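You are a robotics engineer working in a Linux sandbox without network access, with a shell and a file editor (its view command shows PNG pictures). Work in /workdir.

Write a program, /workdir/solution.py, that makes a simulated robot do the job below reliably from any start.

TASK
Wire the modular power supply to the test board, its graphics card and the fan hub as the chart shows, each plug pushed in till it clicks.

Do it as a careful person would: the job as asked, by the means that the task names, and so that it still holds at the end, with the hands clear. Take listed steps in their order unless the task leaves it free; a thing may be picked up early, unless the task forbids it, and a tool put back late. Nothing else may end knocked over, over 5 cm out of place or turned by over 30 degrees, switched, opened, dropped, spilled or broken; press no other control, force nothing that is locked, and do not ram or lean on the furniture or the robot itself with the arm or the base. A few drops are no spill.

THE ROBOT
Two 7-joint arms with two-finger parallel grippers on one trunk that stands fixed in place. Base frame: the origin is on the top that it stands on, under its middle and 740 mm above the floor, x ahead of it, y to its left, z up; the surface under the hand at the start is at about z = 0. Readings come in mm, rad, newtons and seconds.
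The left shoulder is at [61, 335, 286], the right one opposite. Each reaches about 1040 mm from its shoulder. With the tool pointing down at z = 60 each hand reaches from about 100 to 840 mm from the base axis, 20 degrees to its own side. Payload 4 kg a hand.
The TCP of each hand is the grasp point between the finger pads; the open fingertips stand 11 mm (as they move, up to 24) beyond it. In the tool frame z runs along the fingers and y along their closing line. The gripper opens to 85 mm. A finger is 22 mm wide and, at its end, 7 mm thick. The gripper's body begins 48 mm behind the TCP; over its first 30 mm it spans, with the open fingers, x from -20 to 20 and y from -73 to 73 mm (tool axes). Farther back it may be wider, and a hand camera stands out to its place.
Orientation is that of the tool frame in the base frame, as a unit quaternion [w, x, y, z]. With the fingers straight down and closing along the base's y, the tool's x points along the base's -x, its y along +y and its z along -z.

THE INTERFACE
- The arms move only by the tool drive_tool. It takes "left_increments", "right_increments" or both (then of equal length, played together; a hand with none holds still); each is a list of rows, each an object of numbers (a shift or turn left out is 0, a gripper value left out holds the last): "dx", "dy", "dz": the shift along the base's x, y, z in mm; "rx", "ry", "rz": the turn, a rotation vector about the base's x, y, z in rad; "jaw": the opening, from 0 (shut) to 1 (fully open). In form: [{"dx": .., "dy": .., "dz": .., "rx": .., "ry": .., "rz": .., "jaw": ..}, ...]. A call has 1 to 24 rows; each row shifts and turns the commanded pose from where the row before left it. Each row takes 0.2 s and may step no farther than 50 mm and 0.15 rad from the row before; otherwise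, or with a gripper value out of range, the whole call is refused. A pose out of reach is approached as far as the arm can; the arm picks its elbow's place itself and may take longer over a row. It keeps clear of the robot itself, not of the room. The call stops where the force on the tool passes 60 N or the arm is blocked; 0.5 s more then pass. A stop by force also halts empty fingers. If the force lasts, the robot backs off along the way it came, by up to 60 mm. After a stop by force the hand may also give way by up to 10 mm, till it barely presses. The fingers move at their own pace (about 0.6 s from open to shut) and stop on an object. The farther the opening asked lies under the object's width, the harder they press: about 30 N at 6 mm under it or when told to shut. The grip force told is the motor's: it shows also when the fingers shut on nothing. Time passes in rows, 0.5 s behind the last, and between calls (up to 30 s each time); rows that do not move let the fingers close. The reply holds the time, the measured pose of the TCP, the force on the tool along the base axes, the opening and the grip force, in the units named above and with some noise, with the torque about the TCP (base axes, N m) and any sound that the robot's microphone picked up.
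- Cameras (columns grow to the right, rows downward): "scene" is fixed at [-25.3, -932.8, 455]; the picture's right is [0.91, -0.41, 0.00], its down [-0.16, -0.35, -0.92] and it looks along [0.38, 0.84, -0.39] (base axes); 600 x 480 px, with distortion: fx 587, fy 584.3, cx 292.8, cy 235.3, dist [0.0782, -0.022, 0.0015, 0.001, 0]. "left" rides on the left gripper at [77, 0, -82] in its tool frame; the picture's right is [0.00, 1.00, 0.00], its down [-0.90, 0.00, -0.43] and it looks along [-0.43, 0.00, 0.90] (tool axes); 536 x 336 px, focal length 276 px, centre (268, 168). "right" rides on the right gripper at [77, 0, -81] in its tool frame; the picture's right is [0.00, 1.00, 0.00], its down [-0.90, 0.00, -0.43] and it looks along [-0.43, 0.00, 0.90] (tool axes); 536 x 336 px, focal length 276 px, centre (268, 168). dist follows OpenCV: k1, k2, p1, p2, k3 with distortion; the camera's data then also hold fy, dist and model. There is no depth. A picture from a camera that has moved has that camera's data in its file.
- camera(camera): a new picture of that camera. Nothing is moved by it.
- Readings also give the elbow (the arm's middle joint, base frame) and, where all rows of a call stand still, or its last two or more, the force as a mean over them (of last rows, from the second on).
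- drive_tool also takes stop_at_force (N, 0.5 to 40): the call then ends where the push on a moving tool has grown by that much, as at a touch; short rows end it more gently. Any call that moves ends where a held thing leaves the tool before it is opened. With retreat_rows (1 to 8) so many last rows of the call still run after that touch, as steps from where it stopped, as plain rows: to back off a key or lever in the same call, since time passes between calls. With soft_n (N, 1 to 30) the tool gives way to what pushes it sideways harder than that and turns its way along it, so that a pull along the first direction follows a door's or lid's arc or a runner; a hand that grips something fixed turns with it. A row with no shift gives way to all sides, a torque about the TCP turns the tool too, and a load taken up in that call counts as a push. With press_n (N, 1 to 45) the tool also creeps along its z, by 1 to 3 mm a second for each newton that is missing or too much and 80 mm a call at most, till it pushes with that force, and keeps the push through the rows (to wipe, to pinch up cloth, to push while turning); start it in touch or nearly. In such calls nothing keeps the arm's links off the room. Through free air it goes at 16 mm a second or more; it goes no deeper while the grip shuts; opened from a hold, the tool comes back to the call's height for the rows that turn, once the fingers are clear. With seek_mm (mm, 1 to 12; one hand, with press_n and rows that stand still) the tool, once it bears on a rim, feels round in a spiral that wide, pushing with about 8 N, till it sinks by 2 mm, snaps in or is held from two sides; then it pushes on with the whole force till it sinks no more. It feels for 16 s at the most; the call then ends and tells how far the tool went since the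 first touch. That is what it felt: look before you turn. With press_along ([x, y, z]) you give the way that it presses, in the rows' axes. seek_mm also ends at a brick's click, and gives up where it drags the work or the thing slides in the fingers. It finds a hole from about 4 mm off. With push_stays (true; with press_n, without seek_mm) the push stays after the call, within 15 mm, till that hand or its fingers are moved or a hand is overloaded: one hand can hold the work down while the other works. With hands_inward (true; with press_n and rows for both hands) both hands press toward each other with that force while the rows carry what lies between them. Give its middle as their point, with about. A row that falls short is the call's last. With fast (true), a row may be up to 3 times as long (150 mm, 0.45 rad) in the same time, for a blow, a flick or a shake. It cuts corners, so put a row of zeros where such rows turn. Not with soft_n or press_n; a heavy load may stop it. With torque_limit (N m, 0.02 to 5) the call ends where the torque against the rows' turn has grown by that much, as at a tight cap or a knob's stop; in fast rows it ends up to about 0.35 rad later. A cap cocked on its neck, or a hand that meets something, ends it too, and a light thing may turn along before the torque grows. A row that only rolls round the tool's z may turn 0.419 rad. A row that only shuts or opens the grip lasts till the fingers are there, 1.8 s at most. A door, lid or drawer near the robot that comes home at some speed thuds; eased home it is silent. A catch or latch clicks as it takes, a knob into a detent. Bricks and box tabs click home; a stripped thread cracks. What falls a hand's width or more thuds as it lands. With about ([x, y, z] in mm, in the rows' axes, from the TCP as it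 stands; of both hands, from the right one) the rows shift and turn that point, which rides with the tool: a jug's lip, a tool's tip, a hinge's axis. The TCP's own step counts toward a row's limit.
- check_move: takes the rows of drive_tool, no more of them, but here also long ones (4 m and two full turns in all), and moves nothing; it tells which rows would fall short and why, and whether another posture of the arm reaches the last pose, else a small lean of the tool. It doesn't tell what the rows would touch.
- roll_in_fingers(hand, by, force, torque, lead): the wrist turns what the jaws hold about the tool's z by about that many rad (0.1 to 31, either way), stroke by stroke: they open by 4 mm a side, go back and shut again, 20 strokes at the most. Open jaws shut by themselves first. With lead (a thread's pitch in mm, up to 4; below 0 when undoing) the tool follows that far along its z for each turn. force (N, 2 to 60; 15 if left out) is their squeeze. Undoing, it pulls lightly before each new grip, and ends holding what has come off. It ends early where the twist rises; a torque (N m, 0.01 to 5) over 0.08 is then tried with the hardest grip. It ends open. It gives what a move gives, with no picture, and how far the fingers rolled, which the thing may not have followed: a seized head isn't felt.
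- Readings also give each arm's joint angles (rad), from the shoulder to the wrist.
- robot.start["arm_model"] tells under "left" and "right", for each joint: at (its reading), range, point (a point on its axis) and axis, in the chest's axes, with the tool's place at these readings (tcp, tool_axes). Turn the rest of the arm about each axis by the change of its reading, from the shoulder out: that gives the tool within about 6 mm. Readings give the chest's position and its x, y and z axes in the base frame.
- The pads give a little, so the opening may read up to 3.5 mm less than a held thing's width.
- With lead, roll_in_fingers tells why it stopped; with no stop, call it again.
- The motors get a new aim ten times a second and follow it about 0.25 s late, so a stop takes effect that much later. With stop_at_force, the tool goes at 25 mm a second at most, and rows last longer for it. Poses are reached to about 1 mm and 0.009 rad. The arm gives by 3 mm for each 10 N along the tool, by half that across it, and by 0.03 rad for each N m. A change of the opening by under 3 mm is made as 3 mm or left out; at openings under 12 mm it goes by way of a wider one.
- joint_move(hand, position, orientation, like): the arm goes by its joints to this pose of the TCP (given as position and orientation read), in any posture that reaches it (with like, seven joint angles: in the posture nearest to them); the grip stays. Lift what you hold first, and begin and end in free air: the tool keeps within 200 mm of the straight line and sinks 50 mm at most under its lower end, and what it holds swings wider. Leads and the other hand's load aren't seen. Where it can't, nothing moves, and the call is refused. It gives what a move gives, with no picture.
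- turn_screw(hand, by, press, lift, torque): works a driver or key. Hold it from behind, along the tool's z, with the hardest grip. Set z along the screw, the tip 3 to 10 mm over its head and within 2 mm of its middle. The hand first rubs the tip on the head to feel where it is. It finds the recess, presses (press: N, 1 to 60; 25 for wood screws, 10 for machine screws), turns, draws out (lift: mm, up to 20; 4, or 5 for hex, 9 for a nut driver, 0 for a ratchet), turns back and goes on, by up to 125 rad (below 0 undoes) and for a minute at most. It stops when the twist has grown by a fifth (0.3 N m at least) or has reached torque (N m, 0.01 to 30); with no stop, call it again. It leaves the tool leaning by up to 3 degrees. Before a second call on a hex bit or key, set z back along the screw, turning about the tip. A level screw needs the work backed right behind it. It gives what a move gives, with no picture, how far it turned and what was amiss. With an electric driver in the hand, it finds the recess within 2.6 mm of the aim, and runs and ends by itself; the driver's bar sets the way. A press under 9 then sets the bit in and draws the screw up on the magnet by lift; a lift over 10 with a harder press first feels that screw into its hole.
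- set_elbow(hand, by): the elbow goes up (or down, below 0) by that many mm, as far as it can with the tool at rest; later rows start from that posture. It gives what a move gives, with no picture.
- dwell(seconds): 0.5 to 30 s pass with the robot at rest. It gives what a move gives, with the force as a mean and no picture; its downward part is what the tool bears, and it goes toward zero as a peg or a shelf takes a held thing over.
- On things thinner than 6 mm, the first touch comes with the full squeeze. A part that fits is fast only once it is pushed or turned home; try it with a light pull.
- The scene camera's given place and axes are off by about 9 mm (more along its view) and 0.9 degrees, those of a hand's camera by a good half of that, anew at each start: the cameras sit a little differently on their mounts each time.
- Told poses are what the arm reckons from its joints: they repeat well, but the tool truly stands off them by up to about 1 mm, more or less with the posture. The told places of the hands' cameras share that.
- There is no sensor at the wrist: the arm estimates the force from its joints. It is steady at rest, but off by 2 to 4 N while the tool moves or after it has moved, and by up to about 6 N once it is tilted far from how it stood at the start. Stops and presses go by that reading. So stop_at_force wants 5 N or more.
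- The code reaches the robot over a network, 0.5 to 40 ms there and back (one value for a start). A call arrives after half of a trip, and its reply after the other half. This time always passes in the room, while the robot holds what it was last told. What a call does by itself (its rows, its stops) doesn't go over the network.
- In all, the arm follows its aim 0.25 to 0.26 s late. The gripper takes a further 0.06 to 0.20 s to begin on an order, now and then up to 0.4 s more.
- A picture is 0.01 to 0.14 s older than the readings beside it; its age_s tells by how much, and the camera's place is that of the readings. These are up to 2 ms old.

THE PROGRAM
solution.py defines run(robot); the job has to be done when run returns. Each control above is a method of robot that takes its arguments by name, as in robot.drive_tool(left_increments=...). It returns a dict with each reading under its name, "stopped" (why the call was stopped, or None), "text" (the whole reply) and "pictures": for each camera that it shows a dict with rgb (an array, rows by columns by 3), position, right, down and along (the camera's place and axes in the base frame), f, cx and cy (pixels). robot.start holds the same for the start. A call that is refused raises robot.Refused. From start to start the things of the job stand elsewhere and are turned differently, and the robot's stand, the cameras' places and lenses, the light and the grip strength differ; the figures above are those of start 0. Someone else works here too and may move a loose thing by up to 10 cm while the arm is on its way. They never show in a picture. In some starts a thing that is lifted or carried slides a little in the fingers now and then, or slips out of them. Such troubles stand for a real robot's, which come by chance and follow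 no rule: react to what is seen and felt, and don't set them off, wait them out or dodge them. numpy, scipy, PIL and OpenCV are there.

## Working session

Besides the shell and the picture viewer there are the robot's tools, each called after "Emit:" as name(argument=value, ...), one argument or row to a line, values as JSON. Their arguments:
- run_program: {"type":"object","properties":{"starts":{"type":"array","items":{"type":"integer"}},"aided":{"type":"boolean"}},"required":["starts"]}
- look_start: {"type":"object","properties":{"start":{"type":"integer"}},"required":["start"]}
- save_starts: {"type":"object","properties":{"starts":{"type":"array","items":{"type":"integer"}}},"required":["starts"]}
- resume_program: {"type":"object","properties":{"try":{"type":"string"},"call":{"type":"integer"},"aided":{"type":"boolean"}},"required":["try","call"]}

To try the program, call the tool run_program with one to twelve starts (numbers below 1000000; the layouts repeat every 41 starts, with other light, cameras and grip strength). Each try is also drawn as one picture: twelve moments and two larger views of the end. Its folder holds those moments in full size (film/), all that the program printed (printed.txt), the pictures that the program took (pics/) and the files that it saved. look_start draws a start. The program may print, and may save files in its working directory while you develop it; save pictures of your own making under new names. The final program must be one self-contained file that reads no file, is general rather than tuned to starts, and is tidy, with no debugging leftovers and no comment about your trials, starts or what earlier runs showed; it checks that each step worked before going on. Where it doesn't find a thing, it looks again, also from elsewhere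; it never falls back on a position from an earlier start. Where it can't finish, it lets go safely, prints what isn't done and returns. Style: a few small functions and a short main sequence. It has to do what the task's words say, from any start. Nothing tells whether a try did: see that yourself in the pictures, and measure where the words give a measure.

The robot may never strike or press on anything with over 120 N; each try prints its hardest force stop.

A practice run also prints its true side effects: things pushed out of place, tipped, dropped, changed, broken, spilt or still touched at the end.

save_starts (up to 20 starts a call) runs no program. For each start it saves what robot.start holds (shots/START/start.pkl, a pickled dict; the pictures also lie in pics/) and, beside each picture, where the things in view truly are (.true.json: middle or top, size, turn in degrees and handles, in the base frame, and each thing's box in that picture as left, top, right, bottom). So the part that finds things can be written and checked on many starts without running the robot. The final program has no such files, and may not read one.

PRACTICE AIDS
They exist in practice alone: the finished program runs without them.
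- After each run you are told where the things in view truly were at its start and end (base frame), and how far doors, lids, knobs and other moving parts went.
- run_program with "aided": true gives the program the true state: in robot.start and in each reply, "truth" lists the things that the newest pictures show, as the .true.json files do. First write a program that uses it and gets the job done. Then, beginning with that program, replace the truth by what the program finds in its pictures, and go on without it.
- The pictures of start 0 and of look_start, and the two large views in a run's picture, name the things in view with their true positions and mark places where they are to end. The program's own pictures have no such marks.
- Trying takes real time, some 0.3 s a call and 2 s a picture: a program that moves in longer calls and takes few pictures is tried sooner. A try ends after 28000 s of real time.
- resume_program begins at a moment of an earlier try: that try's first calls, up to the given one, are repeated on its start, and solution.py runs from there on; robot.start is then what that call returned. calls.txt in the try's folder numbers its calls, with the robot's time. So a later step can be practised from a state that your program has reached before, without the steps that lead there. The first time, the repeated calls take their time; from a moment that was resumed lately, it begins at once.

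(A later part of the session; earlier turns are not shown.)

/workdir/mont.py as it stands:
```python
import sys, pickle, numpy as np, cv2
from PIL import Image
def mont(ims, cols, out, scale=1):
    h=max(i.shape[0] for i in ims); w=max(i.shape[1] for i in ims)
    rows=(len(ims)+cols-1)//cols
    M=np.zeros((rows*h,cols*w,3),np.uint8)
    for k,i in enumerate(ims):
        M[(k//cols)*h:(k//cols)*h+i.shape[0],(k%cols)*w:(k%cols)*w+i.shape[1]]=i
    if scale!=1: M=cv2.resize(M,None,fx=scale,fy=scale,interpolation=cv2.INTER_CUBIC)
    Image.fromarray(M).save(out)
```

View /workdir/v/scenes0.png

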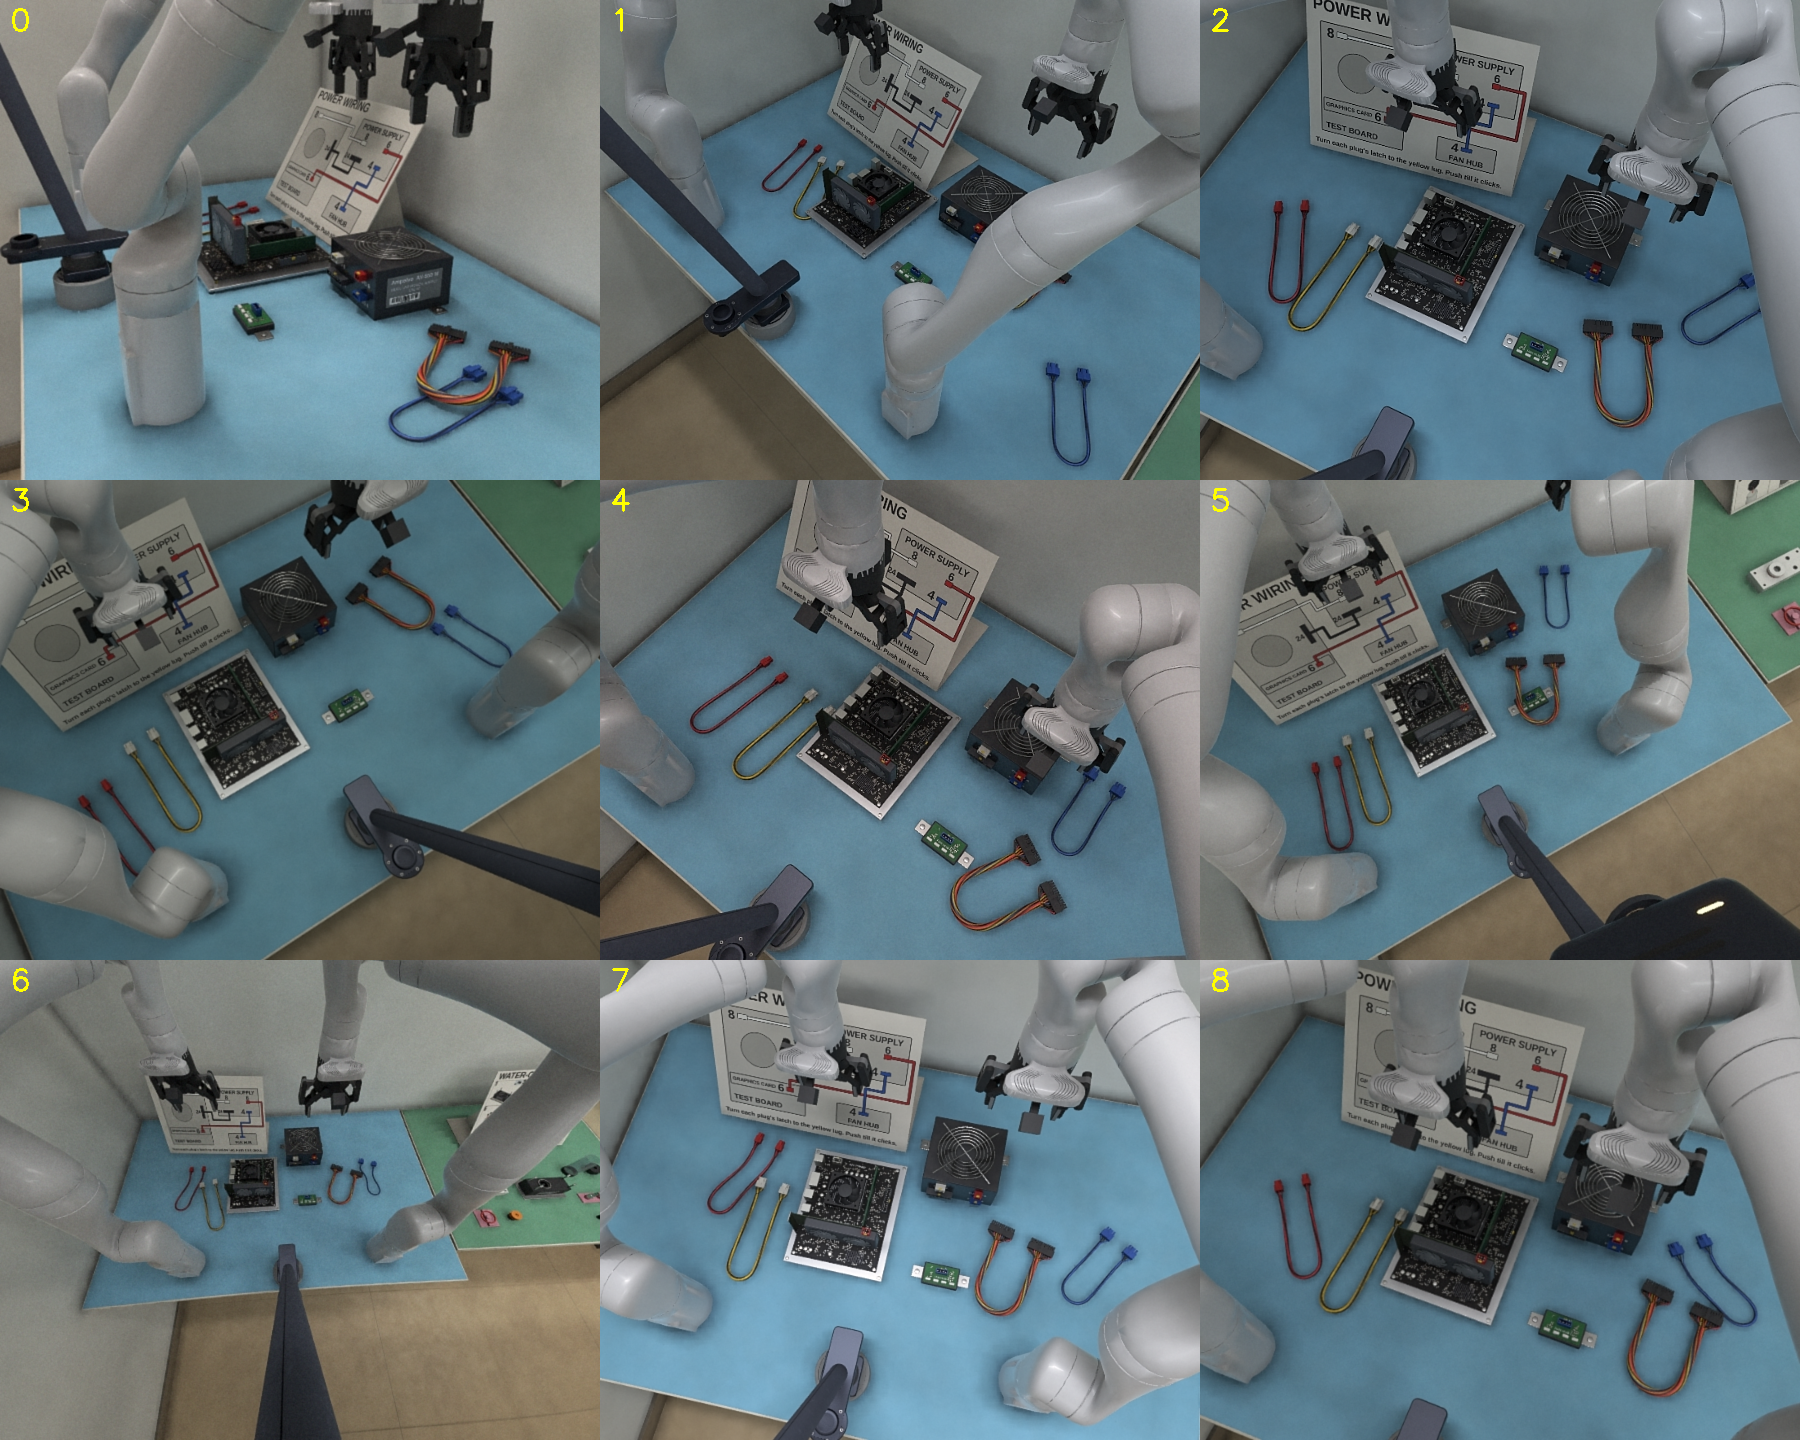

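View /workdir/v/scenes1.png

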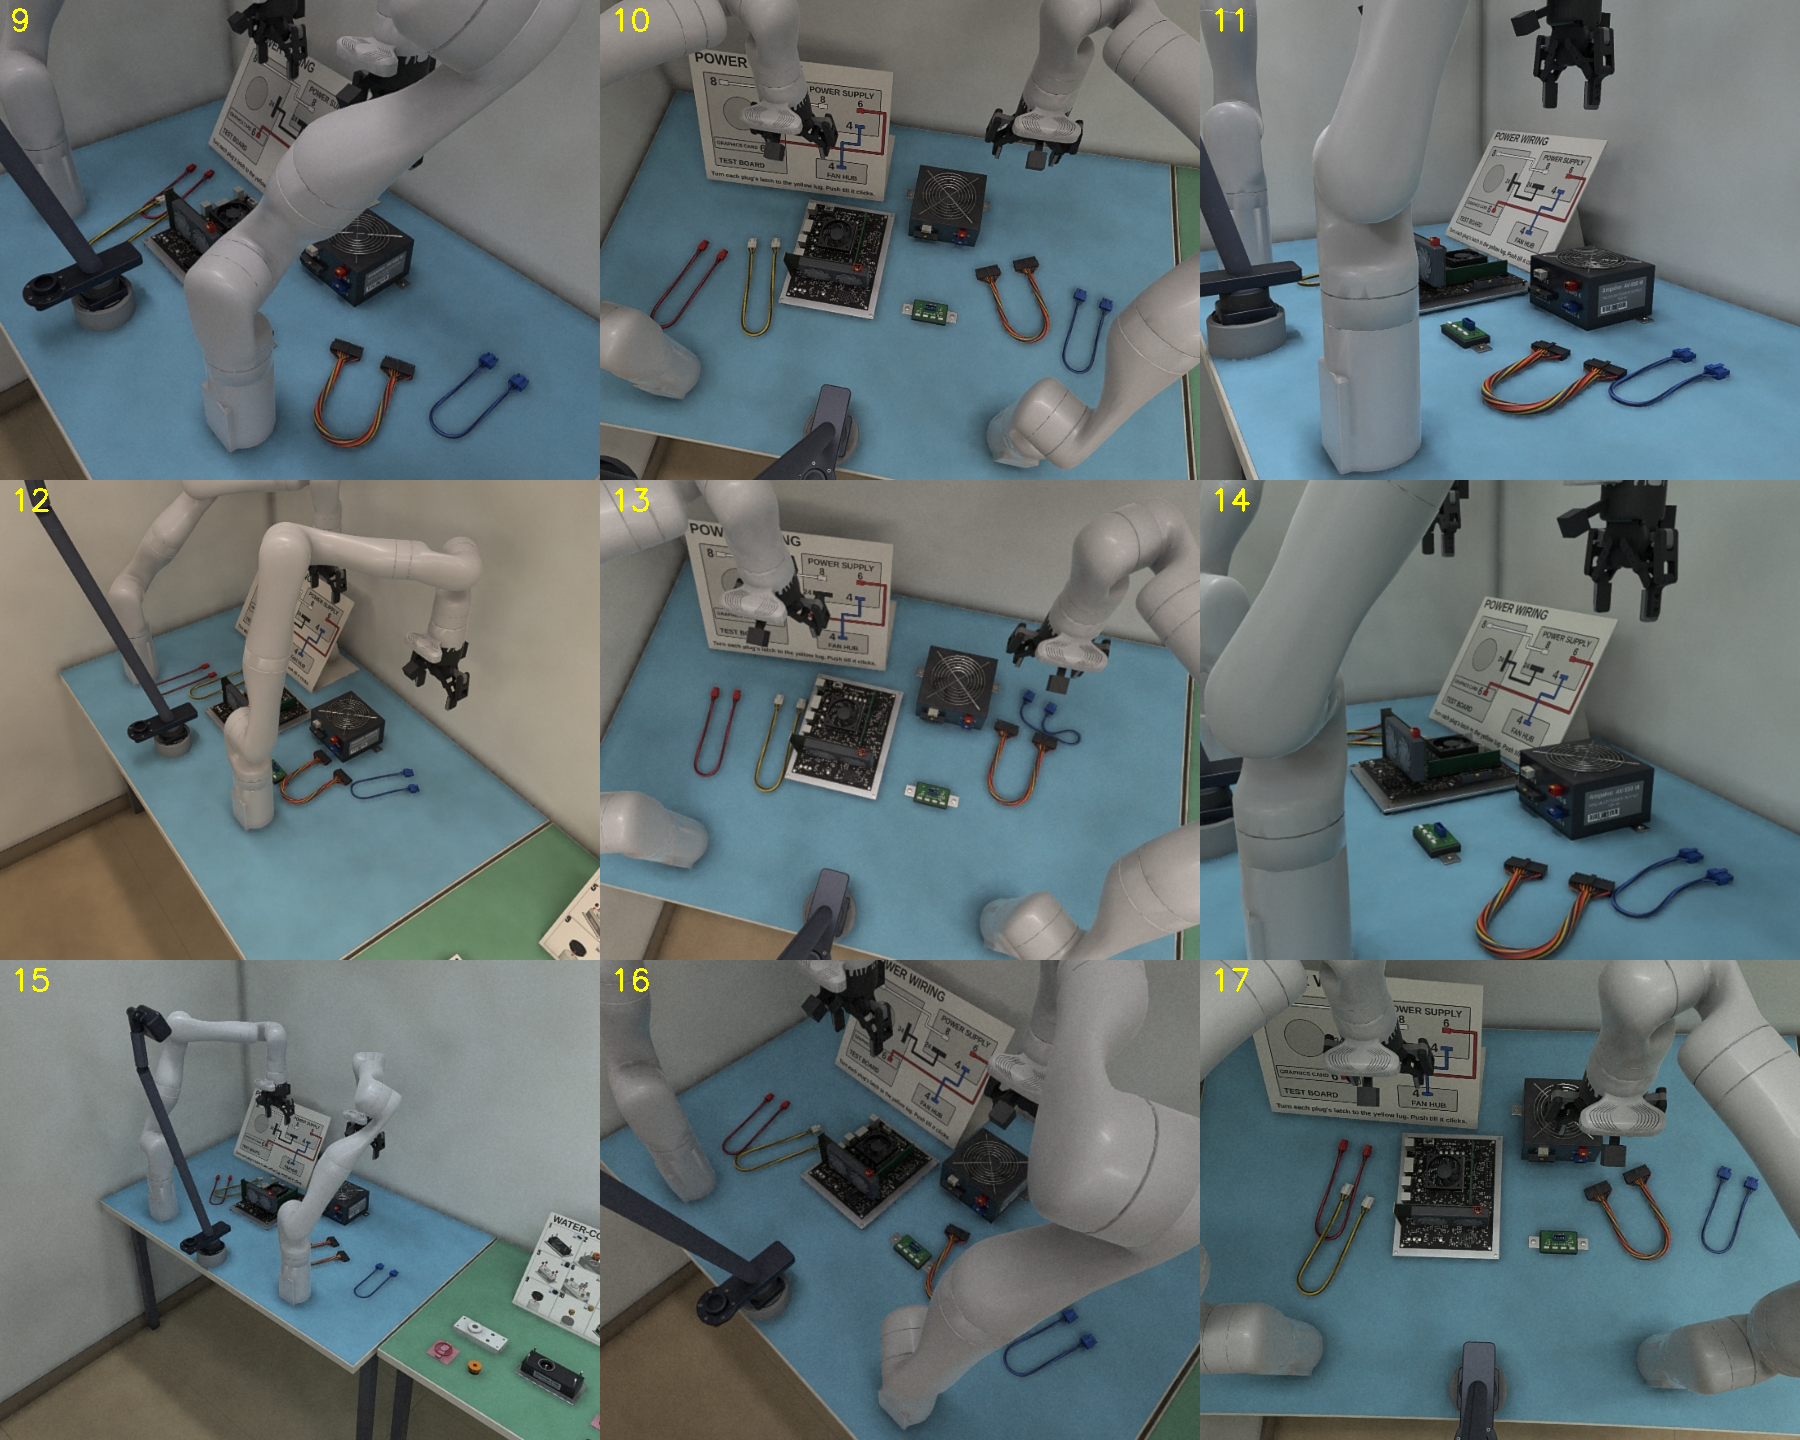

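```bash
cd /workdir; python3 -c "
import json,pickle
names=set()
for s in range(40):
    T={}
    for c in ['scene','left','right']:
        for t in json.load(open(f'shots/{s}/pics/000_{c}.true.json'))['things']:
            names.add(t['name'])
            T[(t['name'],tuple(t['centre']))]=t
    d=pickle.load(open(f'shots/{s}/start.pkl','rb'))
    print(s, ' | '.join('%s %d,%d,%d y%d t%d'%(k[0].split()[0][:3],*k[1],t['yaw'],t['tilt']) for k,t in T.items() if 'yaw' in t), [round(x) for x in d['arm_model']['left']['point'][0]], d['chest position'])
print(names)
"
```

```text
0 bla 463,-350,7 y-53 t90 | bla 513,-420,8 y-52 t85 | whi 369,196,7 y-86 t90 | red 377,329,7 y-77 t90 | red 388,280,7 y-77 t90 | blu 432,-442,7 y-80 t90 | blu 442,-495,7 y-80 t90 | wir 555,152,133 y-88 t0 [60, 330, -128] [-0.0, 0.2, 285.6]
1 bla 499,-271,7 y-96 t90 | bla 490,-357,7 y-96 t90 | whi 382,283,7 y-62 t90 | whi 406,237,7 y-62 t89 | red 393,378,7 y-74 t90 | red 406,330,7 y-74 t90 | blu 289,-472,7 y-57 t90 | blu 318,-518,7 y-57 t90 | wir 607,213,133 y-96 t0 [60, 330, -128] [-0.0, -0.1, 285.8]
2 bla 354,-228,7 y-69 t90 | bla 384,-309,7 y-69 t90 | whi 336,263,7 y-96 t90 | whi 331,212,7 y-96 t90 | red 318,412,7 y-62 t90 | red 342,368,7 y-62 t90 | blu 553,-436,7 y-125 t90 | blu 522,-480,7 y-125 t90 | wir 599,243,133 y-82 t0 [60, 330, -128] [-0.1, 0.1, 285.6]
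3 bla 426,-252,7 y-70 t90 | bla 456,-333,7 y-70 t90 | whi 363,329,7 y-88 t90 | whi 365,277,7 y-88 t90 | red 312,450,7 y-82 t90 | red 319,400,7 y-82 t90 | blu 265,-353,7 y-68 t90 | blu 285,-403,7 y-68 t90 | wir 572,221,133 y-88 t0 [60, 330, -128] [-0.2, 0.0, 285.7]
4 bla 346,-262,7 y-119 t90 | bla 305,-338,7 y-119 t90 | whi 342,237,7 y-97 t90 | whi 336,185,7 y-97 t90 | red 345,358,7 y-100 t90 | red 336,309,7 y-100 t90 | blu 539,-282,7 y-89 t90 | blu 540,-336,7 y-89 t90 | wir 599,257,133 y-89 t0 [60, 330, -128] [0.1, -0.1, 286.0]
5 bla 319,-207,9 y-115 t82 | bla 282,-292,7 y-116 t90 | whi 333,231,7 y-99 t90 | whi 325,180,7 y-99 t90 | red 310,319,7 y-102 t90 | red 299,270,7 y-102 t90 | blu 507,-392,7 y-116 t90 | blu 483,-440,7 y-116 t90 | wir 548,147,133 y-90 t0 [60, 330, -128] [-0.0, -0.0, 285.7]
6 bla 412,-233,7 y-114 t90 | bla 378,-312,7 y-114 t90 | whi 360,327,7 y-76 t90 | whi 373,277,7 y-76 t90 | red 441,382,7 y-91 t90 | red 440,332,7 y-91 t90 | blu 440,-345,7 y-109 t90 | blu 422,-396,7 y-109 t90 | wir 622,265,133 y-94 t0 [60, 330, -128] [-0.2, 0.0, 285.9]
7 bla 336,-246,7 y-104 t90 | bla 316,-330,7 y-104 t90 | whi 330,267,7 y-94 t90 | whi 326,215,7 y-94 t90 | red 431,303,7 y-100 t90 | red 422,254,7 y-100 t90 | blu 376,-454,7 y-122 t90 | blu 347,-500,7 y-122 t90 | wir 571,191,133 y-91 t0 [60, 330, -128] [-0.1, 0.1, 285.7]
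8 bla 386,-274,7 y-97 t90 | bla 375,-360,7 y-97 t90 | whi 366,247,7 y-94 t90 | whi 362,195,7 y-94 t90 | red 339,428,7 y-53 t90 | red 369,388,7 y-53 t90 | blu 474,-290,7 y-52 t90 | blu 507,-333,7 y-52 t90 | wir 619,184,133 y-89 t0 [60, 330, -128] [-0.1, -0.0, 285.8]
9 bla 259,-333,7 y-63 t90 | bla 298,-410,7 y-63 t90 | whi 227,219,8 y-79 t83 | red 341,285,7 y-67 t90 | red 361,239,7 y-68 t90 | blu 421,-487,7 y-88 t90 | blu 423,-541,7 y-88 t90 | wir 517,139,133 y-94 t0 [60, 330, -128] [0.2, 0.0, 285.7]
10 bla 379,-256,7 y-66 t90 | bla 414,-334,7 y-66 t90 | whi 350,267,7 y-79 t90 | whi 360,216,7 y-79 t90 | red 327,375,7 y-107 t90 | red 313,327,7 y-107 t90 | blu 363,-448,7 y-102 t90 | blu 352,-501,7 y-102 t90 | wir 605,217,133 y-88 t0 [60, 330, -128] [-0.0, 0.0, 285.8]
11 bla 340,-253,7 y-73 t90 | bla 364,-335,7 y-73 t90 | whi 325,287,7 y-81 t90 | whi 333,236,7 y-81 t90 | red 434,346,7 y-54 t90 | red 463,306,7 y-54 t90 | blu 487,-355,7 y-93 t90 | blu 484,-409,7 y-93 t90 | wir 639,235,133 y-91 t0 [60, 330, -128] [-0.2, -0.0, 285.8]
12 bla 302,-273,7 y-89 t90 | bla 304,-359,7 y-89 t90 | whi 333,168,7 y-94 t90 | whi 330,116,7 y-94 t90 | red 228,252,7 y-92 t90 | red 226,202,7 y-92 t90 | blu 455,-441,7 y-117 t90 | blu 431,-490,7 y-117 t90 | wir 521,175,133 y-87 t0 [60, 330, -128] [0.1, -0.1, 285.8]
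13 bla 454,-271,7 y-98 t90 | bla 442,-357,7 y-98 t90 | whi 398,241,7 y-88 t90 | whi 400,189,7 y-88 t90 | red 382,389,7 y-84 t90 | red 387,339,7 y-84 t90 | blu 541,-307,7 y-109 t90 | blu 523,-358,7 y-109 t90 | wir 608,243,133 y-85 t0 [60, 330, -128] [0.0, 0.0, 285.8]
14 bla 341,-261,7 y-52 t90 | bla 394,-330,7 y-52 t90 | whi 404,256,7 y-129 t88 | whi 395,230,7 y-119 t90 | red 363,382,7 y-80 t90 | red 371,342,7 y-73 t90 | blu 550,-323,7 y-95 t90 | blu 546,-377,7 y-95 t90 | wir 592,204,133 y-84 t0 [60, 330, -128] [0.2, -0.0, 285.9]
15 bla 333,-247,7 y-117 t90 | bla 295,-324,7 y-117 t90 | whi 457,236,7 y-106 t90 | whi 436,190,7 y-105 t90 | red 351,368,7 y-52 t90 | red 382,329,7 y-52 t90 | blu 332,-450,7 y-87 t90 | blu 335,-504,7 y-87 t90 | wir 617,254,133 y-90 t0 [60, 330, -128] [-0.1, 0.0, 285.8]
16 bla 365,-182,7 y-77 t88 | bla 384,-266,7 y-77 t90 | whi 348,255,7 y-112 t90 | whi 329,207,7 y-112 t90 | red 335,417,7 y-77 t90 | red 347,368,7 y-77 t90 | blu 377,-449,7 y-110 t90 | blu 359,-500,7 y-110 t90 | wir 637,181,133 y-90 t0 [60, 330, -128] [-0.1, -0.1, 285.7]
17 bla 374,-223,7 y-65 t90 | bla 411,-301,7 y-65 t90 | whi 357,275,7 y-109 t86 | whi 333,232,7 y-109 t90 | red 451,292,7 y-102 t90 | red 441,243,7 y-102 t90 | blu 419,-469,7 y-112 t90 | blu 399,-519,7 y-112 t90 | wir 611,227,133 y-93 t0 [60, 330, -128] [0.0, -0.1, 285.7]
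18 bla 372,-198,7 y-93 t90 | bla 368,-283,7 y-92 t90 | whi 317,272,7 y-94 t90 | whi 313,220,7 y-94 t90 | red 422,347,7 y-92 t90 | red 421,297,7 y-92 t90 | blu 474,-339,7 y-69 t90 | blu 494,-389,7 y-69 t90 | wir 607,209,133 y-80 t0 [60, 330, -128] [0.0, -0.1, 285.7]
19 bla 359,-216,7 y-75 t90 | bla 381,-299,7 y-75 t90 | whi 317,248,7 y-98 t90 | whi 310,196,7 y-98 t90 | red 405,345,7 y-67 t90 | red 424,299,7 y-67 t90 | blu 400,-491,7 y-83 t90 | blu 406,-545,7 y-83 t90 | wir 615,149,133 y-95 t0 [60, 330, -128] [-0.1, 0.2, 285.7]
20 bla 355,-200,7 y-86 t89 | bla 363,-280,7 y-83 t90 | whi 399,274,7 y-146 t87 | whi 347,242,7 y-156 t88 | red 401,403,7 y-86 t90 | red 400,368,7 y-79 t90 | blu 438,-463,7 y-51 t90 | blu 472,-505,7 y-51 t90 | wir 625,205,133 y-95 t0 [60, 330, -128] [0.0, 0.1, 285.8]
21 bla 240,-225,7 y-119 t90 | bla 198,-301,7 y-119 t90 | whi 201,223,7 y-103 t90 | red 320,267,7 y-126 t90 | red 290,227,7 y-126 t90 | blu 293,-390,7 y-75 t90 | blu 306,-442,7 y-75 t90 | wir 492,173,133 y-88 t0 [60, 330, -128] [-0.1, 0.1, 285.9]
22 bla 353,-168,7 y-60 t90 | bla 398,-232,7 y-58 t90 | whi 373,255,7 y-117 t90 | whi 349,208,7 y-117 t90 | red 413,430,7 y-115 t90 | red 393,384,7 y-115 t90 | blu 459,-393,7 y-55 t90 | blu 490,-437,7 y-55 t90 | wir 598,222,133 y-88 t0 [60, 330, -128] [0.2, 0.1, 285.6]
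23 bla 347,-226,7 y-90 t90 | bla 347,-312,7 y-89 t90 | whi 327,240,7 y-92 t90 | whi 326,188,7 y-92 t90 | red 362,415,7 y-93 t90 | red 359,366,7 y-93 t90 | blu 486,-287,7 y-62 t90 | blu 512,-334,7 y-62 t90 | wir 612,196,133 y-83 t0 [60, 330, -128] [-0.1, -0.0, 285.9]
24 bla 381,-168,7 y-85 t90 | bla 389,-253,7 y-85 t90 | whi 328,239,7 y-99 t90 | whi 320,187,7 y-99 t90 | red 365,375,7 y-93 t90 | red 362,325,7 y-93 t90 | blu 565,-301,7 y-121 t90 | blu 537,-347,7 y-121 t90 | wir 647,231,133 y-89 t0 [60, 330, -128] [0.0, 0.1, 285.9]
25 bla 252,-324,7 y-61 t90 | bla 293,-400,7 y-61 t90 | whi 203,162,7 y-110 t90 | red 309,303,7 y-93 t90 | red 306,253,7 y-93 t90 | blu 428,-497,7 y-127 t90 | blu 395,-540,7 y-127 t90 | wir 456,100,133 y-91 t0 [60, 330, -128] [-0.2, 0.1, 285.9]
26 bla 499,-206,7 y-80 t90 | bla 513,-290,7 y-80 t90 | whi 424,353,7 y-97 t90 | whi 418,301,7 y-97 t90 | red 431,504,7 y-91 t90 | red 430,455,7 y-91 t90 | blu 417,-317,7 y-102 t90 | blu 405,-370,7 y-102 t90 | wir 600,310,133 y-85 t0 [60, 330, -128] [-0.1, -0.0, 285.7]
27 bla 350,-204,7 y-60 t90 | bla 394,-279,7 y-60 t90 | whi 359,249,7 y-57 t90 | whi 387,205,7 y-58 t91 | red 401,401,7 y-90 t90 | red 402,351,7 y-90 t90 | blu 475,-297,7 y-86 t90 | blu 479,-351,7 y-86 t90 | wir 598,235,133 y-91 t0 [60, 330, -128] [-0.1, -0.0, 285.7]
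28 bla 403,-251,7 y-90 t90 | bla 403,-337,7 y-90 t90 | whi 454,294,7 y-91 t90 | whi 454,242,7 y-91 t90 | red 442,379,7 y-125 t90 | red 413,339,7 y-125 t90 | blu 454,-422,7 y-106 t90 | blu 439,-474,7 y-106 t90 | wir 614,253,133 y-82 t0 [60, 330, -128] [0.1, -0.1, 285.7]
29 bla 352,-162,7 y-71 t90 | bla 381,-243,7 y-71 t90 | whi 431,236,7 y-88 t90 | whi 433,184,7 y-88 t90 | red 372,372,7 y-119 t90 | red 347,328,7 y-119 t90 | blu 336,-470,7 y-104 t90 | blu 323,-522,7 y-104 t90 | wir 627,173,133 y-88 t0 [60, 330, -128] [-0.1, -0.1, 285.9]
30 bla 520,-298,7 y-91 t90 | bla 518,-384,7 y-91 t90 | whi 377,292,7 y-103 t90 | whi 365,242,7 y-103 t90 | red 416,397,7 y-90 t90 | red 416,347,7 y-90 t90 | blu 414,-436,7 y-102 t90 | blu 404,-489,7 y-102 t90 | wir 630,218,133 y-86 t0 [60, 330, -128] [-0.0, -0.1, 285.7]
31 bla 347,-176,7 y-108 t88 | bla 319,-258,7 y-107 t90 | whi 323,287,7 y-90 t90 | whi 323,235,7 y-90 t90 | red 307,465,7 y-60 t90 | red 332,422,7 y-60 t90 | blu 474,-236,7 y-126 t90 | blu 443,-280,7 y-126 t90 | wir 544,255,133 y-88 t0 [60, 330, -128] [-0.0, -0.3, 285.8]
32 bla 346,-261,7 y-74 t90 | bla 370,-344,7 y-74 t90 | whi 290,269,7 y-74 t90 | whi 305,219,7 y-74 t90 | red 347,390,7 y-65 t90 | red 368,345,7 y-65 t90 | blu 548,-396,7 y-79 t90 | blu 558,-449,7 y-79 t90 | wir 605,208,133 y-91 t0 [60, 330, -128] [0.0, 0.0, 285.9]
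33 bla 348,-218,7 y-92 t89 | bla 344,-304,7 y-92 t90 | whi 356,203,7 y-122 t90 | whi 328,159,7 y-122 t90 | red 408,331,7 y-124 t90 | red 379,290,7 y-124 t90 | blu 430,-504,7 y-118 t90 | blu 405,-552,7 y-118 t90 | wir 612,251,133 y-96 t0 [60, 330, -128] [-0.0, 0.2, 285.9]
34 bla 341,-169,7 y-86 t90 | bla 346,-255,7 y-86 t90 | whi 466,293,7 y-79 t90 | whi 476,242,7 y-78 t89 | red 349,448,7 y-125 t90 | red 320,407,7 y-125 t90 | blu 525,-263,7 y-69 t90 | blu 544,-314,7 y-69 t90 | wir 634,294,133 y-94 t0 [60, 330, -128] [-0.0, 0.0, 285.9]
35 bla 336,-284,7 y-90 t90 | bla 335,-370,7 y-90 t90 | whi 347,273,7 y-58 t90 | whi 375,229,7 y-58 t90 | red 370,414,7 y-111 t90 | red 352,367,7 y-111 t90 | blu 443,-408,7 y-70 t90 | blu 462,-459,7 y-70 t90 | wir 640,208,133 y-87 t0 [60, 330, -128] [0.0, -0.1, 285.9]
36 bla 274,-209,7 y-103 t90 | bla 255,-293,7 y-102 t90 | whi 297,331,7 y-129 t90 | whi 264,290,7 y-129 t90 | red 378,457,7 y-54 t90 | red 407,417,7 y-54 t90 | blu 471,-270,7 y-54 t90 | blu 503,-313,7 y-54 t90 | wir 555,309,133 y-87 t0 [60, 330, -128] [0.0, -0.1, 285.8]
37 bla 283,-164,7 y-105 t90 | bla 260,-247,7 y-105 t90 | whi 327,214,7 y-62 t91 | red 290,412,7 y-52 t90 | red 321,372,7 y-52 t90 | blu 359,-301,7 y-105 t90 | blu 346,-353,7 y-105 t90 | wir 521,207,133 y-82 t0 [60, 330, -128] [-0.0, 0.1, 285.7]
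38 bla 329,-320,7 y-115 t90 | bla 293,-398,7 y-115 t90 | whi 377,299,7 y61 t95 | whi 328,255,7 y12 t90 | red 460,298,9 y-77 t80 | red 443,178,7 y-122 t90 | blu 500,-352,7 y-95 t90 | blu 495,-406,7 y-95 t90 | wir 569,172,133 y-96 t0 [60, 330, -128] [0.1, 0.0, 285.9]
39 bla 397,-273,7 y-62 t90 | bla 437,-349,7 y-62 t90 | whi 352,261,7 y-79 t90 | whi 362,210,7 y-79 t90 | red 360,349,7 y-90 t90 | red 360,299,7 y-90 t90 | blu 496,-419,7 y-71 t90 | blu 513,-470,7 y-71 t90 | wir 629,202,133 y-90 t0 [60, 330, -128] [-0.1, -0.0, 286.1]
{'eight-pin power lead', 'twenty-four-pin power lead', 'six-pin power lead', 'black twenty-four-pin plug', 'red six-pin plug', 'blue four-pin plug', 'four-pin power lead', 'wiring chart', 'white eight-pin plug'}
```

```bash
cd /workdir; cat > base.py <<'E'
import numpy as np, cv2, pickle
from scipy.spatial.transform import Rotation as Rot

def quat_R(q): return Rot.from_quat([q[1], q[2], q[3], q[0]]).as_matrix()
def R_quat(R):
    x, y, z, w = Rot.from_matrix(R).as_quat(); return [w, x, y, z]
DOWN = np.diag([-1., 1., -1.])
def rx(a): return Rot.from_euler('x', a, degrees=True).as_matrix()
def ry(a): return Rot.from_euler('y', a, degrees=True).as_matrix()
def rz(a): return Rot.from_euler('z', a, degrees=True).as_matrix()

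class Bot:
    def __init__(s, robot):
        s.r = robot; s.last = robot.start; s.n = 0
    def pose(s, h):
        return np.array(s.last[h + '_position'], float), quat_R(s.last[h + '_orientation'])
    def rows(s, h, p, R, jaw=None, step=45., turn=0.14):
        p0, R0 = s.pose(h)
        d = np.array(p, float) - p0; w = Rot.from_matrix(R @ R0.T).as_rotvec()
        n = int(max(1, np.ceil(np.linalg.norm(d) / step), np.ceil(np.linalg.norm(w) / turn)))
        row = dict(zip(['dx', 'dy', 'dz', 'rx', 'ry', 'rz'], map(float, [*(d / n), *(w / n)])))
        if jaw is not None: row['jaw'] = jaw
        return [dict(row) for _ in range(n)]
    def go(s, h, p, R, jaw=None, step=45., **kw):
        rows = s.rows(h, p, R, jaw, step)
        for i in range(0, len(rows), 24):
            s.last = s.r.drive_tool(**{h + '_increments': rows[i:i + 24]}, **kw)
            if s.last['stopped']: print('STOP', s.last['text']); break
        p1, R1 = s.pose(h)
        print('go', h, np.round(p, 1), 'err', np.round(p1 - p, 1), np.round(np.degrees(Rot.from_matrix(R1 @ R.T).as_rotvec()), 2), np.round(s.last[h + '_joint angles'], 2), 'pics', list(s.last.get('pictures', {})))
        return s.last
    def snap(s, h, name=None):
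        r = s.r.camera(camera=h)
        pic = r['pictures'][h]
        if name:
            pickle.dump(dict(pic=pic, reading={k: v for k, v in r.items() if k != 'pictures'}), open(f'snap_{name}.pkl', 'wb'))
        return pic
E
cat > mk.sh <<'E'
#!/bin/bash
cat "$@" > solution.py
E
chmod +x mk.sh
cat > survey1.py <<'E'

def run(robot):
    b = Bot(robot)
    b.go('left', [350, 350, 300], DOWN)
    b.snap('left', 'l0')
    b.go('right', [350, -300, 300], DOWN)
    b.snap('right', 'r0')
    b.go('right', [350, -100, 250], DOWN)
    b.snap('right', 'r1')
    b.go('right', [400, 50, 200], DOWN)
    b.snap('right', 'r2')
    b.go('right', [400, 100, 250], ry(-40) @ DOWN)
    b.snap('right', 'chart')
    b.go('right', [330, -130, 200], ry(-40) @ DOWN)
    b.snap('right', 'r3')
    b.go('right', [370, -130, 110], ry(-40) @ DOWN)
    b.snap('right', 'r4')
    print(b.last['text'])
E
./mk.sh base.py survey1.py
```

```text
(no output)
```

Emit:
run_program(
  starts=[10],
)

```text
start 10: the program ran to its end; ended at 14 s after 14 calls; force stops 0; side effects: none; picture: runs/004_start10/film.png
truly, at the start (base frame, mm): twenty-four-pin power lead middle [310.0, -333.0, 6.0]; black twenty-four-pin plug middle [379.0, -256.0, 7.0], turned -66.0 degrees; black twenty-four-pin plug middle [414.0, -334.0, 7.0], turned -66.0 degrees; eight-pin power lead middle [243.0, 220.0, 4.0]; white eight-pin plug middle [350.0, 267.0, 7.0], turned -79.0 degrees; white eight-pin plug middle [360.0, 216.0, 7.0], turned -79.0 degrees; six-pin power lead middle [218.0, 382.0, 4.0]; red six-pin plug middle [327.0, 375.0, 7.0], turned -107.0 degrees; red six-pin plug middle [313.0, 327.0, 7.0], turned -107.0 degrees; four-pin power lead middle [268.0, -455.0, 3.0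]; blue four-pin plug middle [363.0, -448.0, 7.0], turned -102.0 degrees; blue four-pin plug middle [352.0, -501.0, 7.0], turned -102.0 degrees; wiring chart middle [605.0, 217.0, 133.0], turned -88.0 degrees
truly, at the end (base frame, mm): twenty-four-pin power lead middle [310.0, -333.0, 6.0]; black twenty-four-pin plug middle [379.0, -256.0, 7.0], turned -66.0 degrees; black twenty-four-pin plug middle [414.0, -334.0, 7.0], turned -66.0 degrees; eight-pin power lead middle [243.0, 220.0, 4.0]; white eight-pin plug middle [350.0, 267.0, 7.0], turned -79.0 degrees; white eight-pin plug middle [360.0, 216.0, 7.0], turned -79.0 degrees; six-pin power lead middle [218.0, 382.0, 4.0]; red six-pin plug middle [327.0, 375.0, 7.0], turned -107.0 degrees; red six-pin plug middle [313.0, 327.0, 7.0], turned -107.0 degrees; four-pin power lead middle [268.0, -455.0, 3.0]; blue four-pin plug middle [352.0, -501.0, 7.0], turned -102.0 degrees; wiring chart middle [605.0, 217.0, 133.0], turned -88.0 degrees
go left [350 350 300] err [ 0.   0.9 -0.4] [ 0.    0.   -0.11] [-1.51  0.14 -1.55  1.88  0.14  1.26  3.06] pics []
go right [ 350 -300  300] err [0.3 0.1 0.2] [ 0.11 -0.34 -0.11] [-1.23  0.4  -1.74  1.88  0.41  1.35  2.52] pics []
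go right [ 350 -100  250] err [-0.2 -0.4  0.3] [ 0.11  0.11 -0.11] [-0.19  0.46 -1.22  1.79  0.46  1.22  1.98] pics []
go right [400  50 200] err [-0.6 -0.4 -0.8] [-0.34  0.57  0.34] [ 0.32  0.78 -0.98  1.41  0.64  1.31  1.81] pics []
go right [400 100 250] err [0.7 0.4 1.6] [ 0.03 -0.5   0.25] [ 0.8   0.57 -0.7   1.67  1.18  1.22  1.18] pics []
go right [ 330 -130  200] err [-0.5 -0.9 -0.1] [ 0.4  -0.35 -0.1 ] [ 0.58  0.17 -0.72  2.46  1.28  0.82  0.8 ] pics []
go right [ 370 -130  110] err [-0.1 -0.4 -1.3] [-0.43  0.48 -0.16] [ 0.62  0.56 -0.59  2.53  1.81  0.93  0.32] pics []
t: 13.9
left_position: [350.2, 350.7, 299.7]
left_orientation: [0.0, 0.001, 1.0, 0.001]
left_contact_force: [1.1, 0.1, -0.3]
left_ft_torque: [-0.11, 0.0, -0.07]
left_width: 85.3
left_gripper_force: 0.1
left_joint angles: [-1.506, 0.138, -1.546, 1.878, 0.145, 1.264, 3.058]
left_elbow: [52.1, 381.9, 703.0]
right_position: [369.9, -130.4, 108.7]
right_orientation: [0.338, 0.0, 0.941, -0.004]
right_contact_force: [-1.3, 1.8, 0.4]
right_ft_torque: [-0.13, -0.1, 0.19]
right_width: 85.3
right_gripper_force: 0.2
right_joint angles: [0.618, 0.564, -0.588, 2.527, 1.806, 0.934, 0.316]
right_elbow: [245.0, -207.0, 642.9]
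right joints allow a turn about the tool's z of: [3.316, -2.793]
chest position: [-0.0, 0.0, 285.8]
chest axes: [[1.0, 0.0, 0.0], [0.0, 1.0, 0.0], [0.0, 0.0, 1.0]]
```

```bash
cd /workdir; ls -R runs/004_start10; cat runs/004_start10/calls.txt | head -20; python3 -c "
from mont import *
ims=[pickle.load(open(f'runs/004_start10/snap_{n}.pkl','rb'))['pic']['rgb'] for n in ['l0','r0','r1','r2','chart','r3']]
mont(ims,2,'v/a.png',1.7)
"
```

```text
runs/004_start10:
calls.txt
film
film.png
pics
printed.txt
snap_chart.pkl
snap_l0.pkl
snap_r0.pkl
snap_r1.pkl
snap_r2.pkl
snap_r3.pkl
snap_r4.pkl
solution.py

runs/004_start10/film:
00_0s.png
01_0s.png
02_6s.png
03_6s.png
04_6s.png
05_6s.png
06_11s.png
07_11s.png
08_11s.png
09_11s.png
10_14s.png
11_14s.png

runs/004_start10/pics:
000_left.json
000_left.png
000_right.json
000_right.png
000_scene.json
000_scene.png
002_left.json
002_left.png
005_right.json
005_right.png
007_right.json
007_right.png
009_right.json
009_right.png
012_right.json
012_right.png
014_right.json
014_right.png
016_right.json
016_right.png
1 4.2 s drive_tool
2 4.2 s camera
3 5.5 s drive_tool
4 5.6 s camera
5 7.8 s drive_tool
6 7.9 s camera
7 9.2 s drive_tool
8 9.2 s camera
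9 10.9 s drive_tool
10 10.9 s camera
11 12.8 s drive_tool
12 12.8 s camera
13 13.9 s drive_tool
14 13.9 s camera
```

View /workdir/v/a.png

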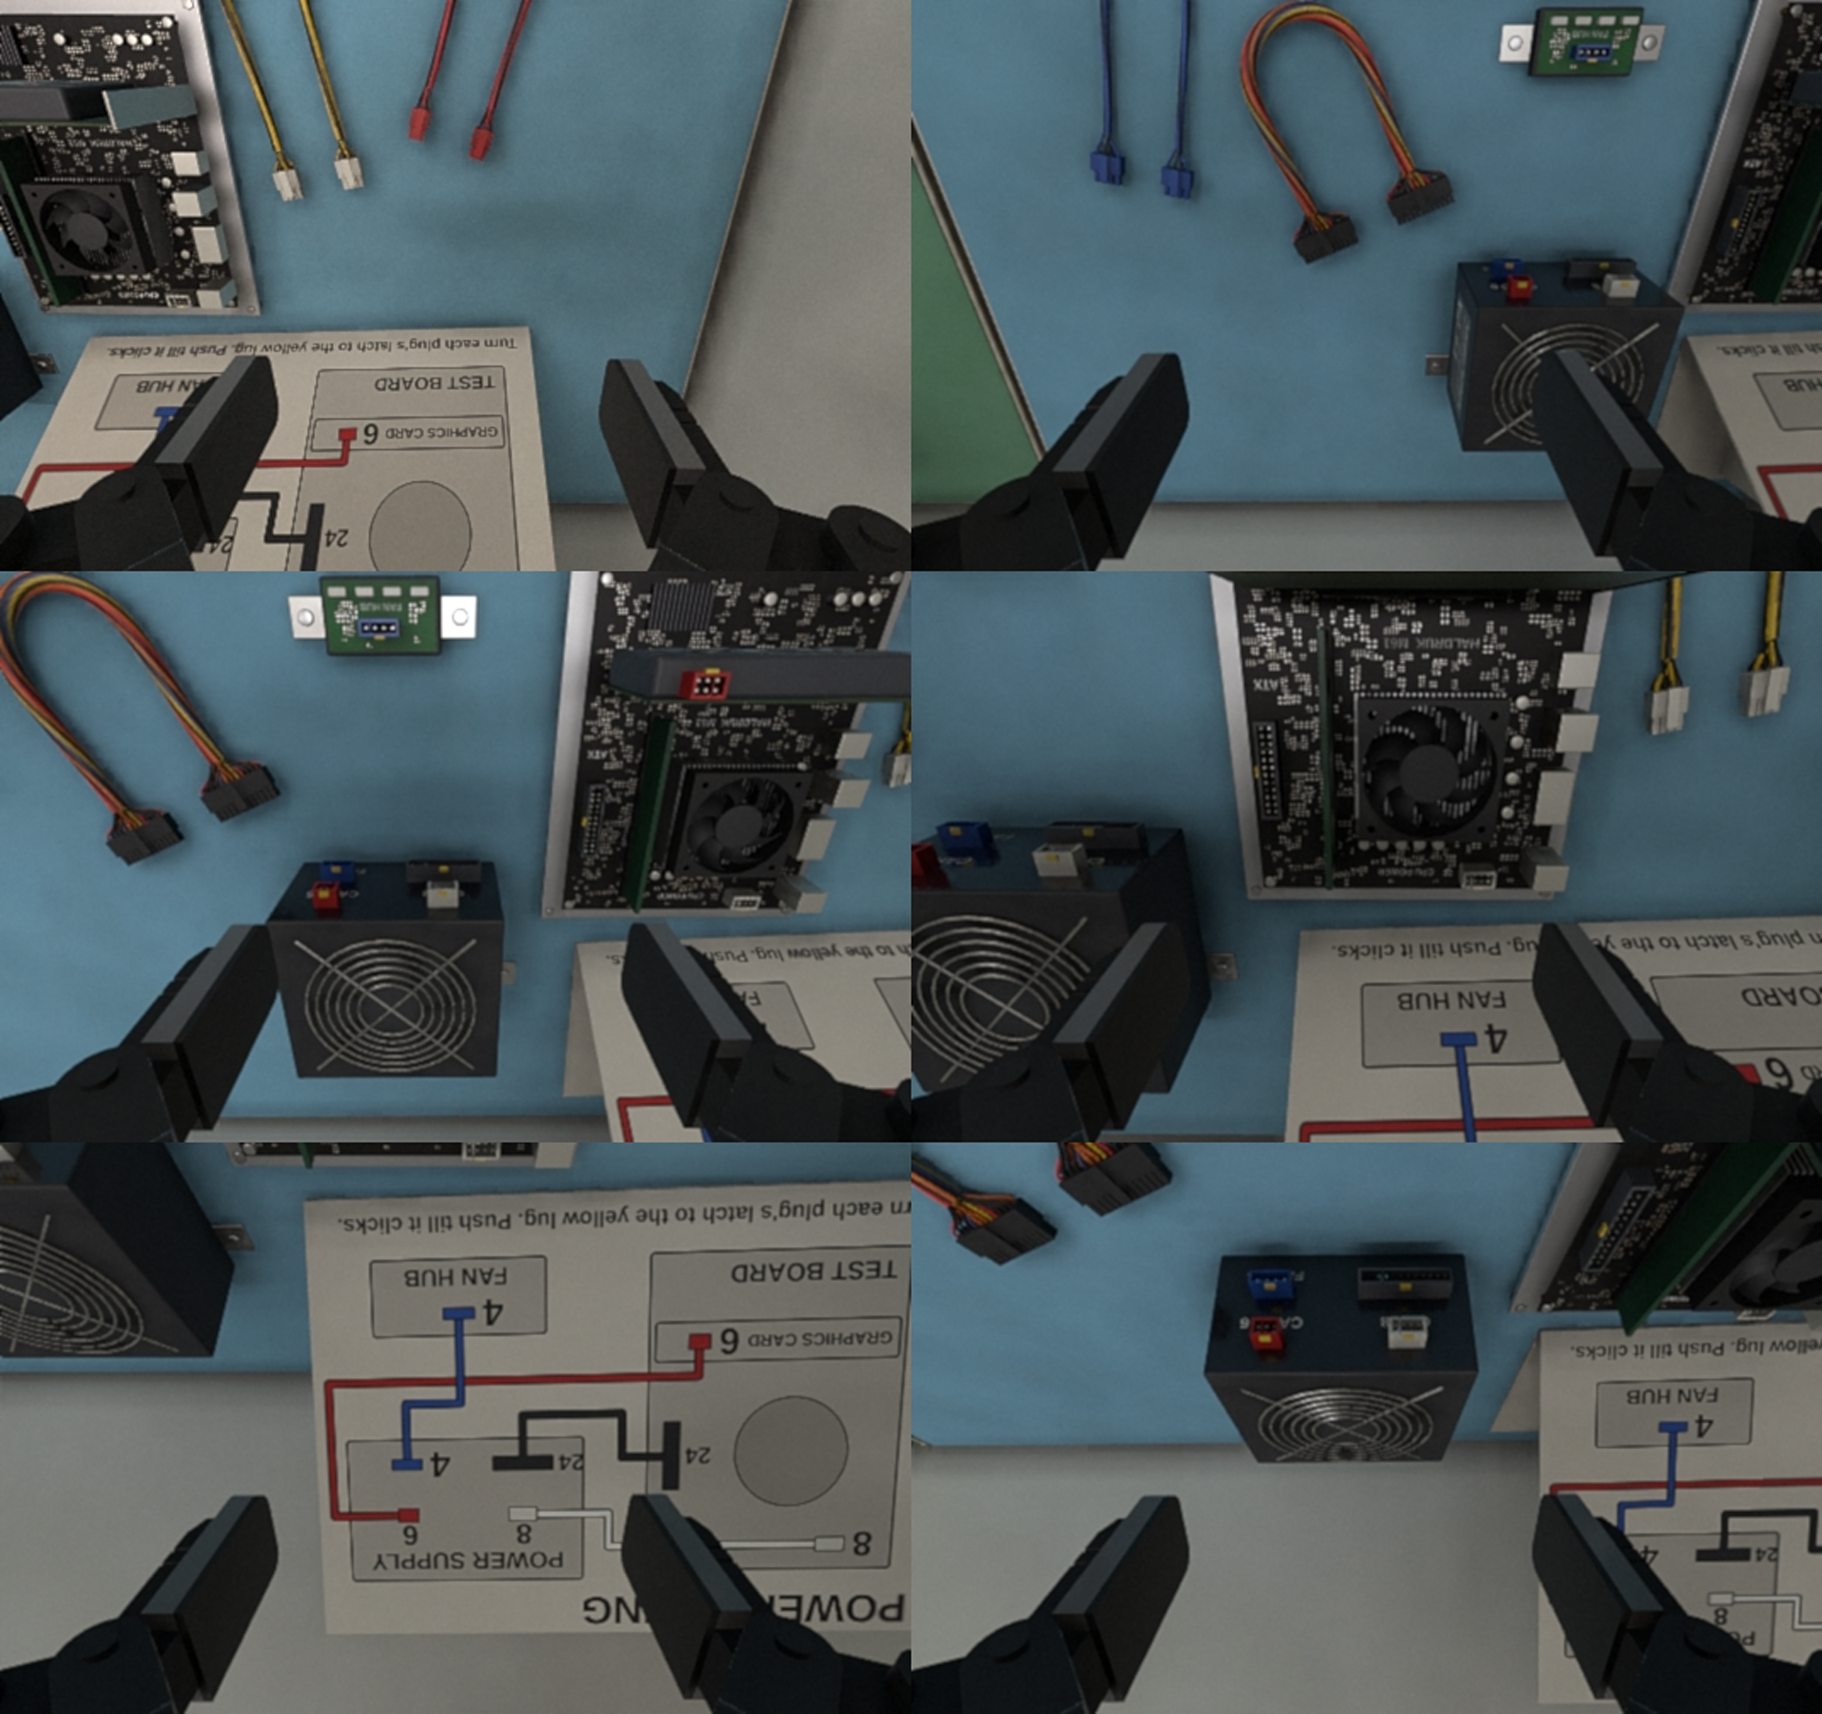

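```bash
cd /workdir; ls; python3 -c "
from mont import *
ims=[pickle.load(open(f'runs/004_start10/snap_{n}.pkl','rb'))['pic']['rgb'][::-1,::-1] for n in ['r4']]
mont(ims,1,'v/a.png',3)
"
```

```text
base.py
mk.sh
mont.py
pics
runs
shots
solution.py
start0
survey1.py
v
```

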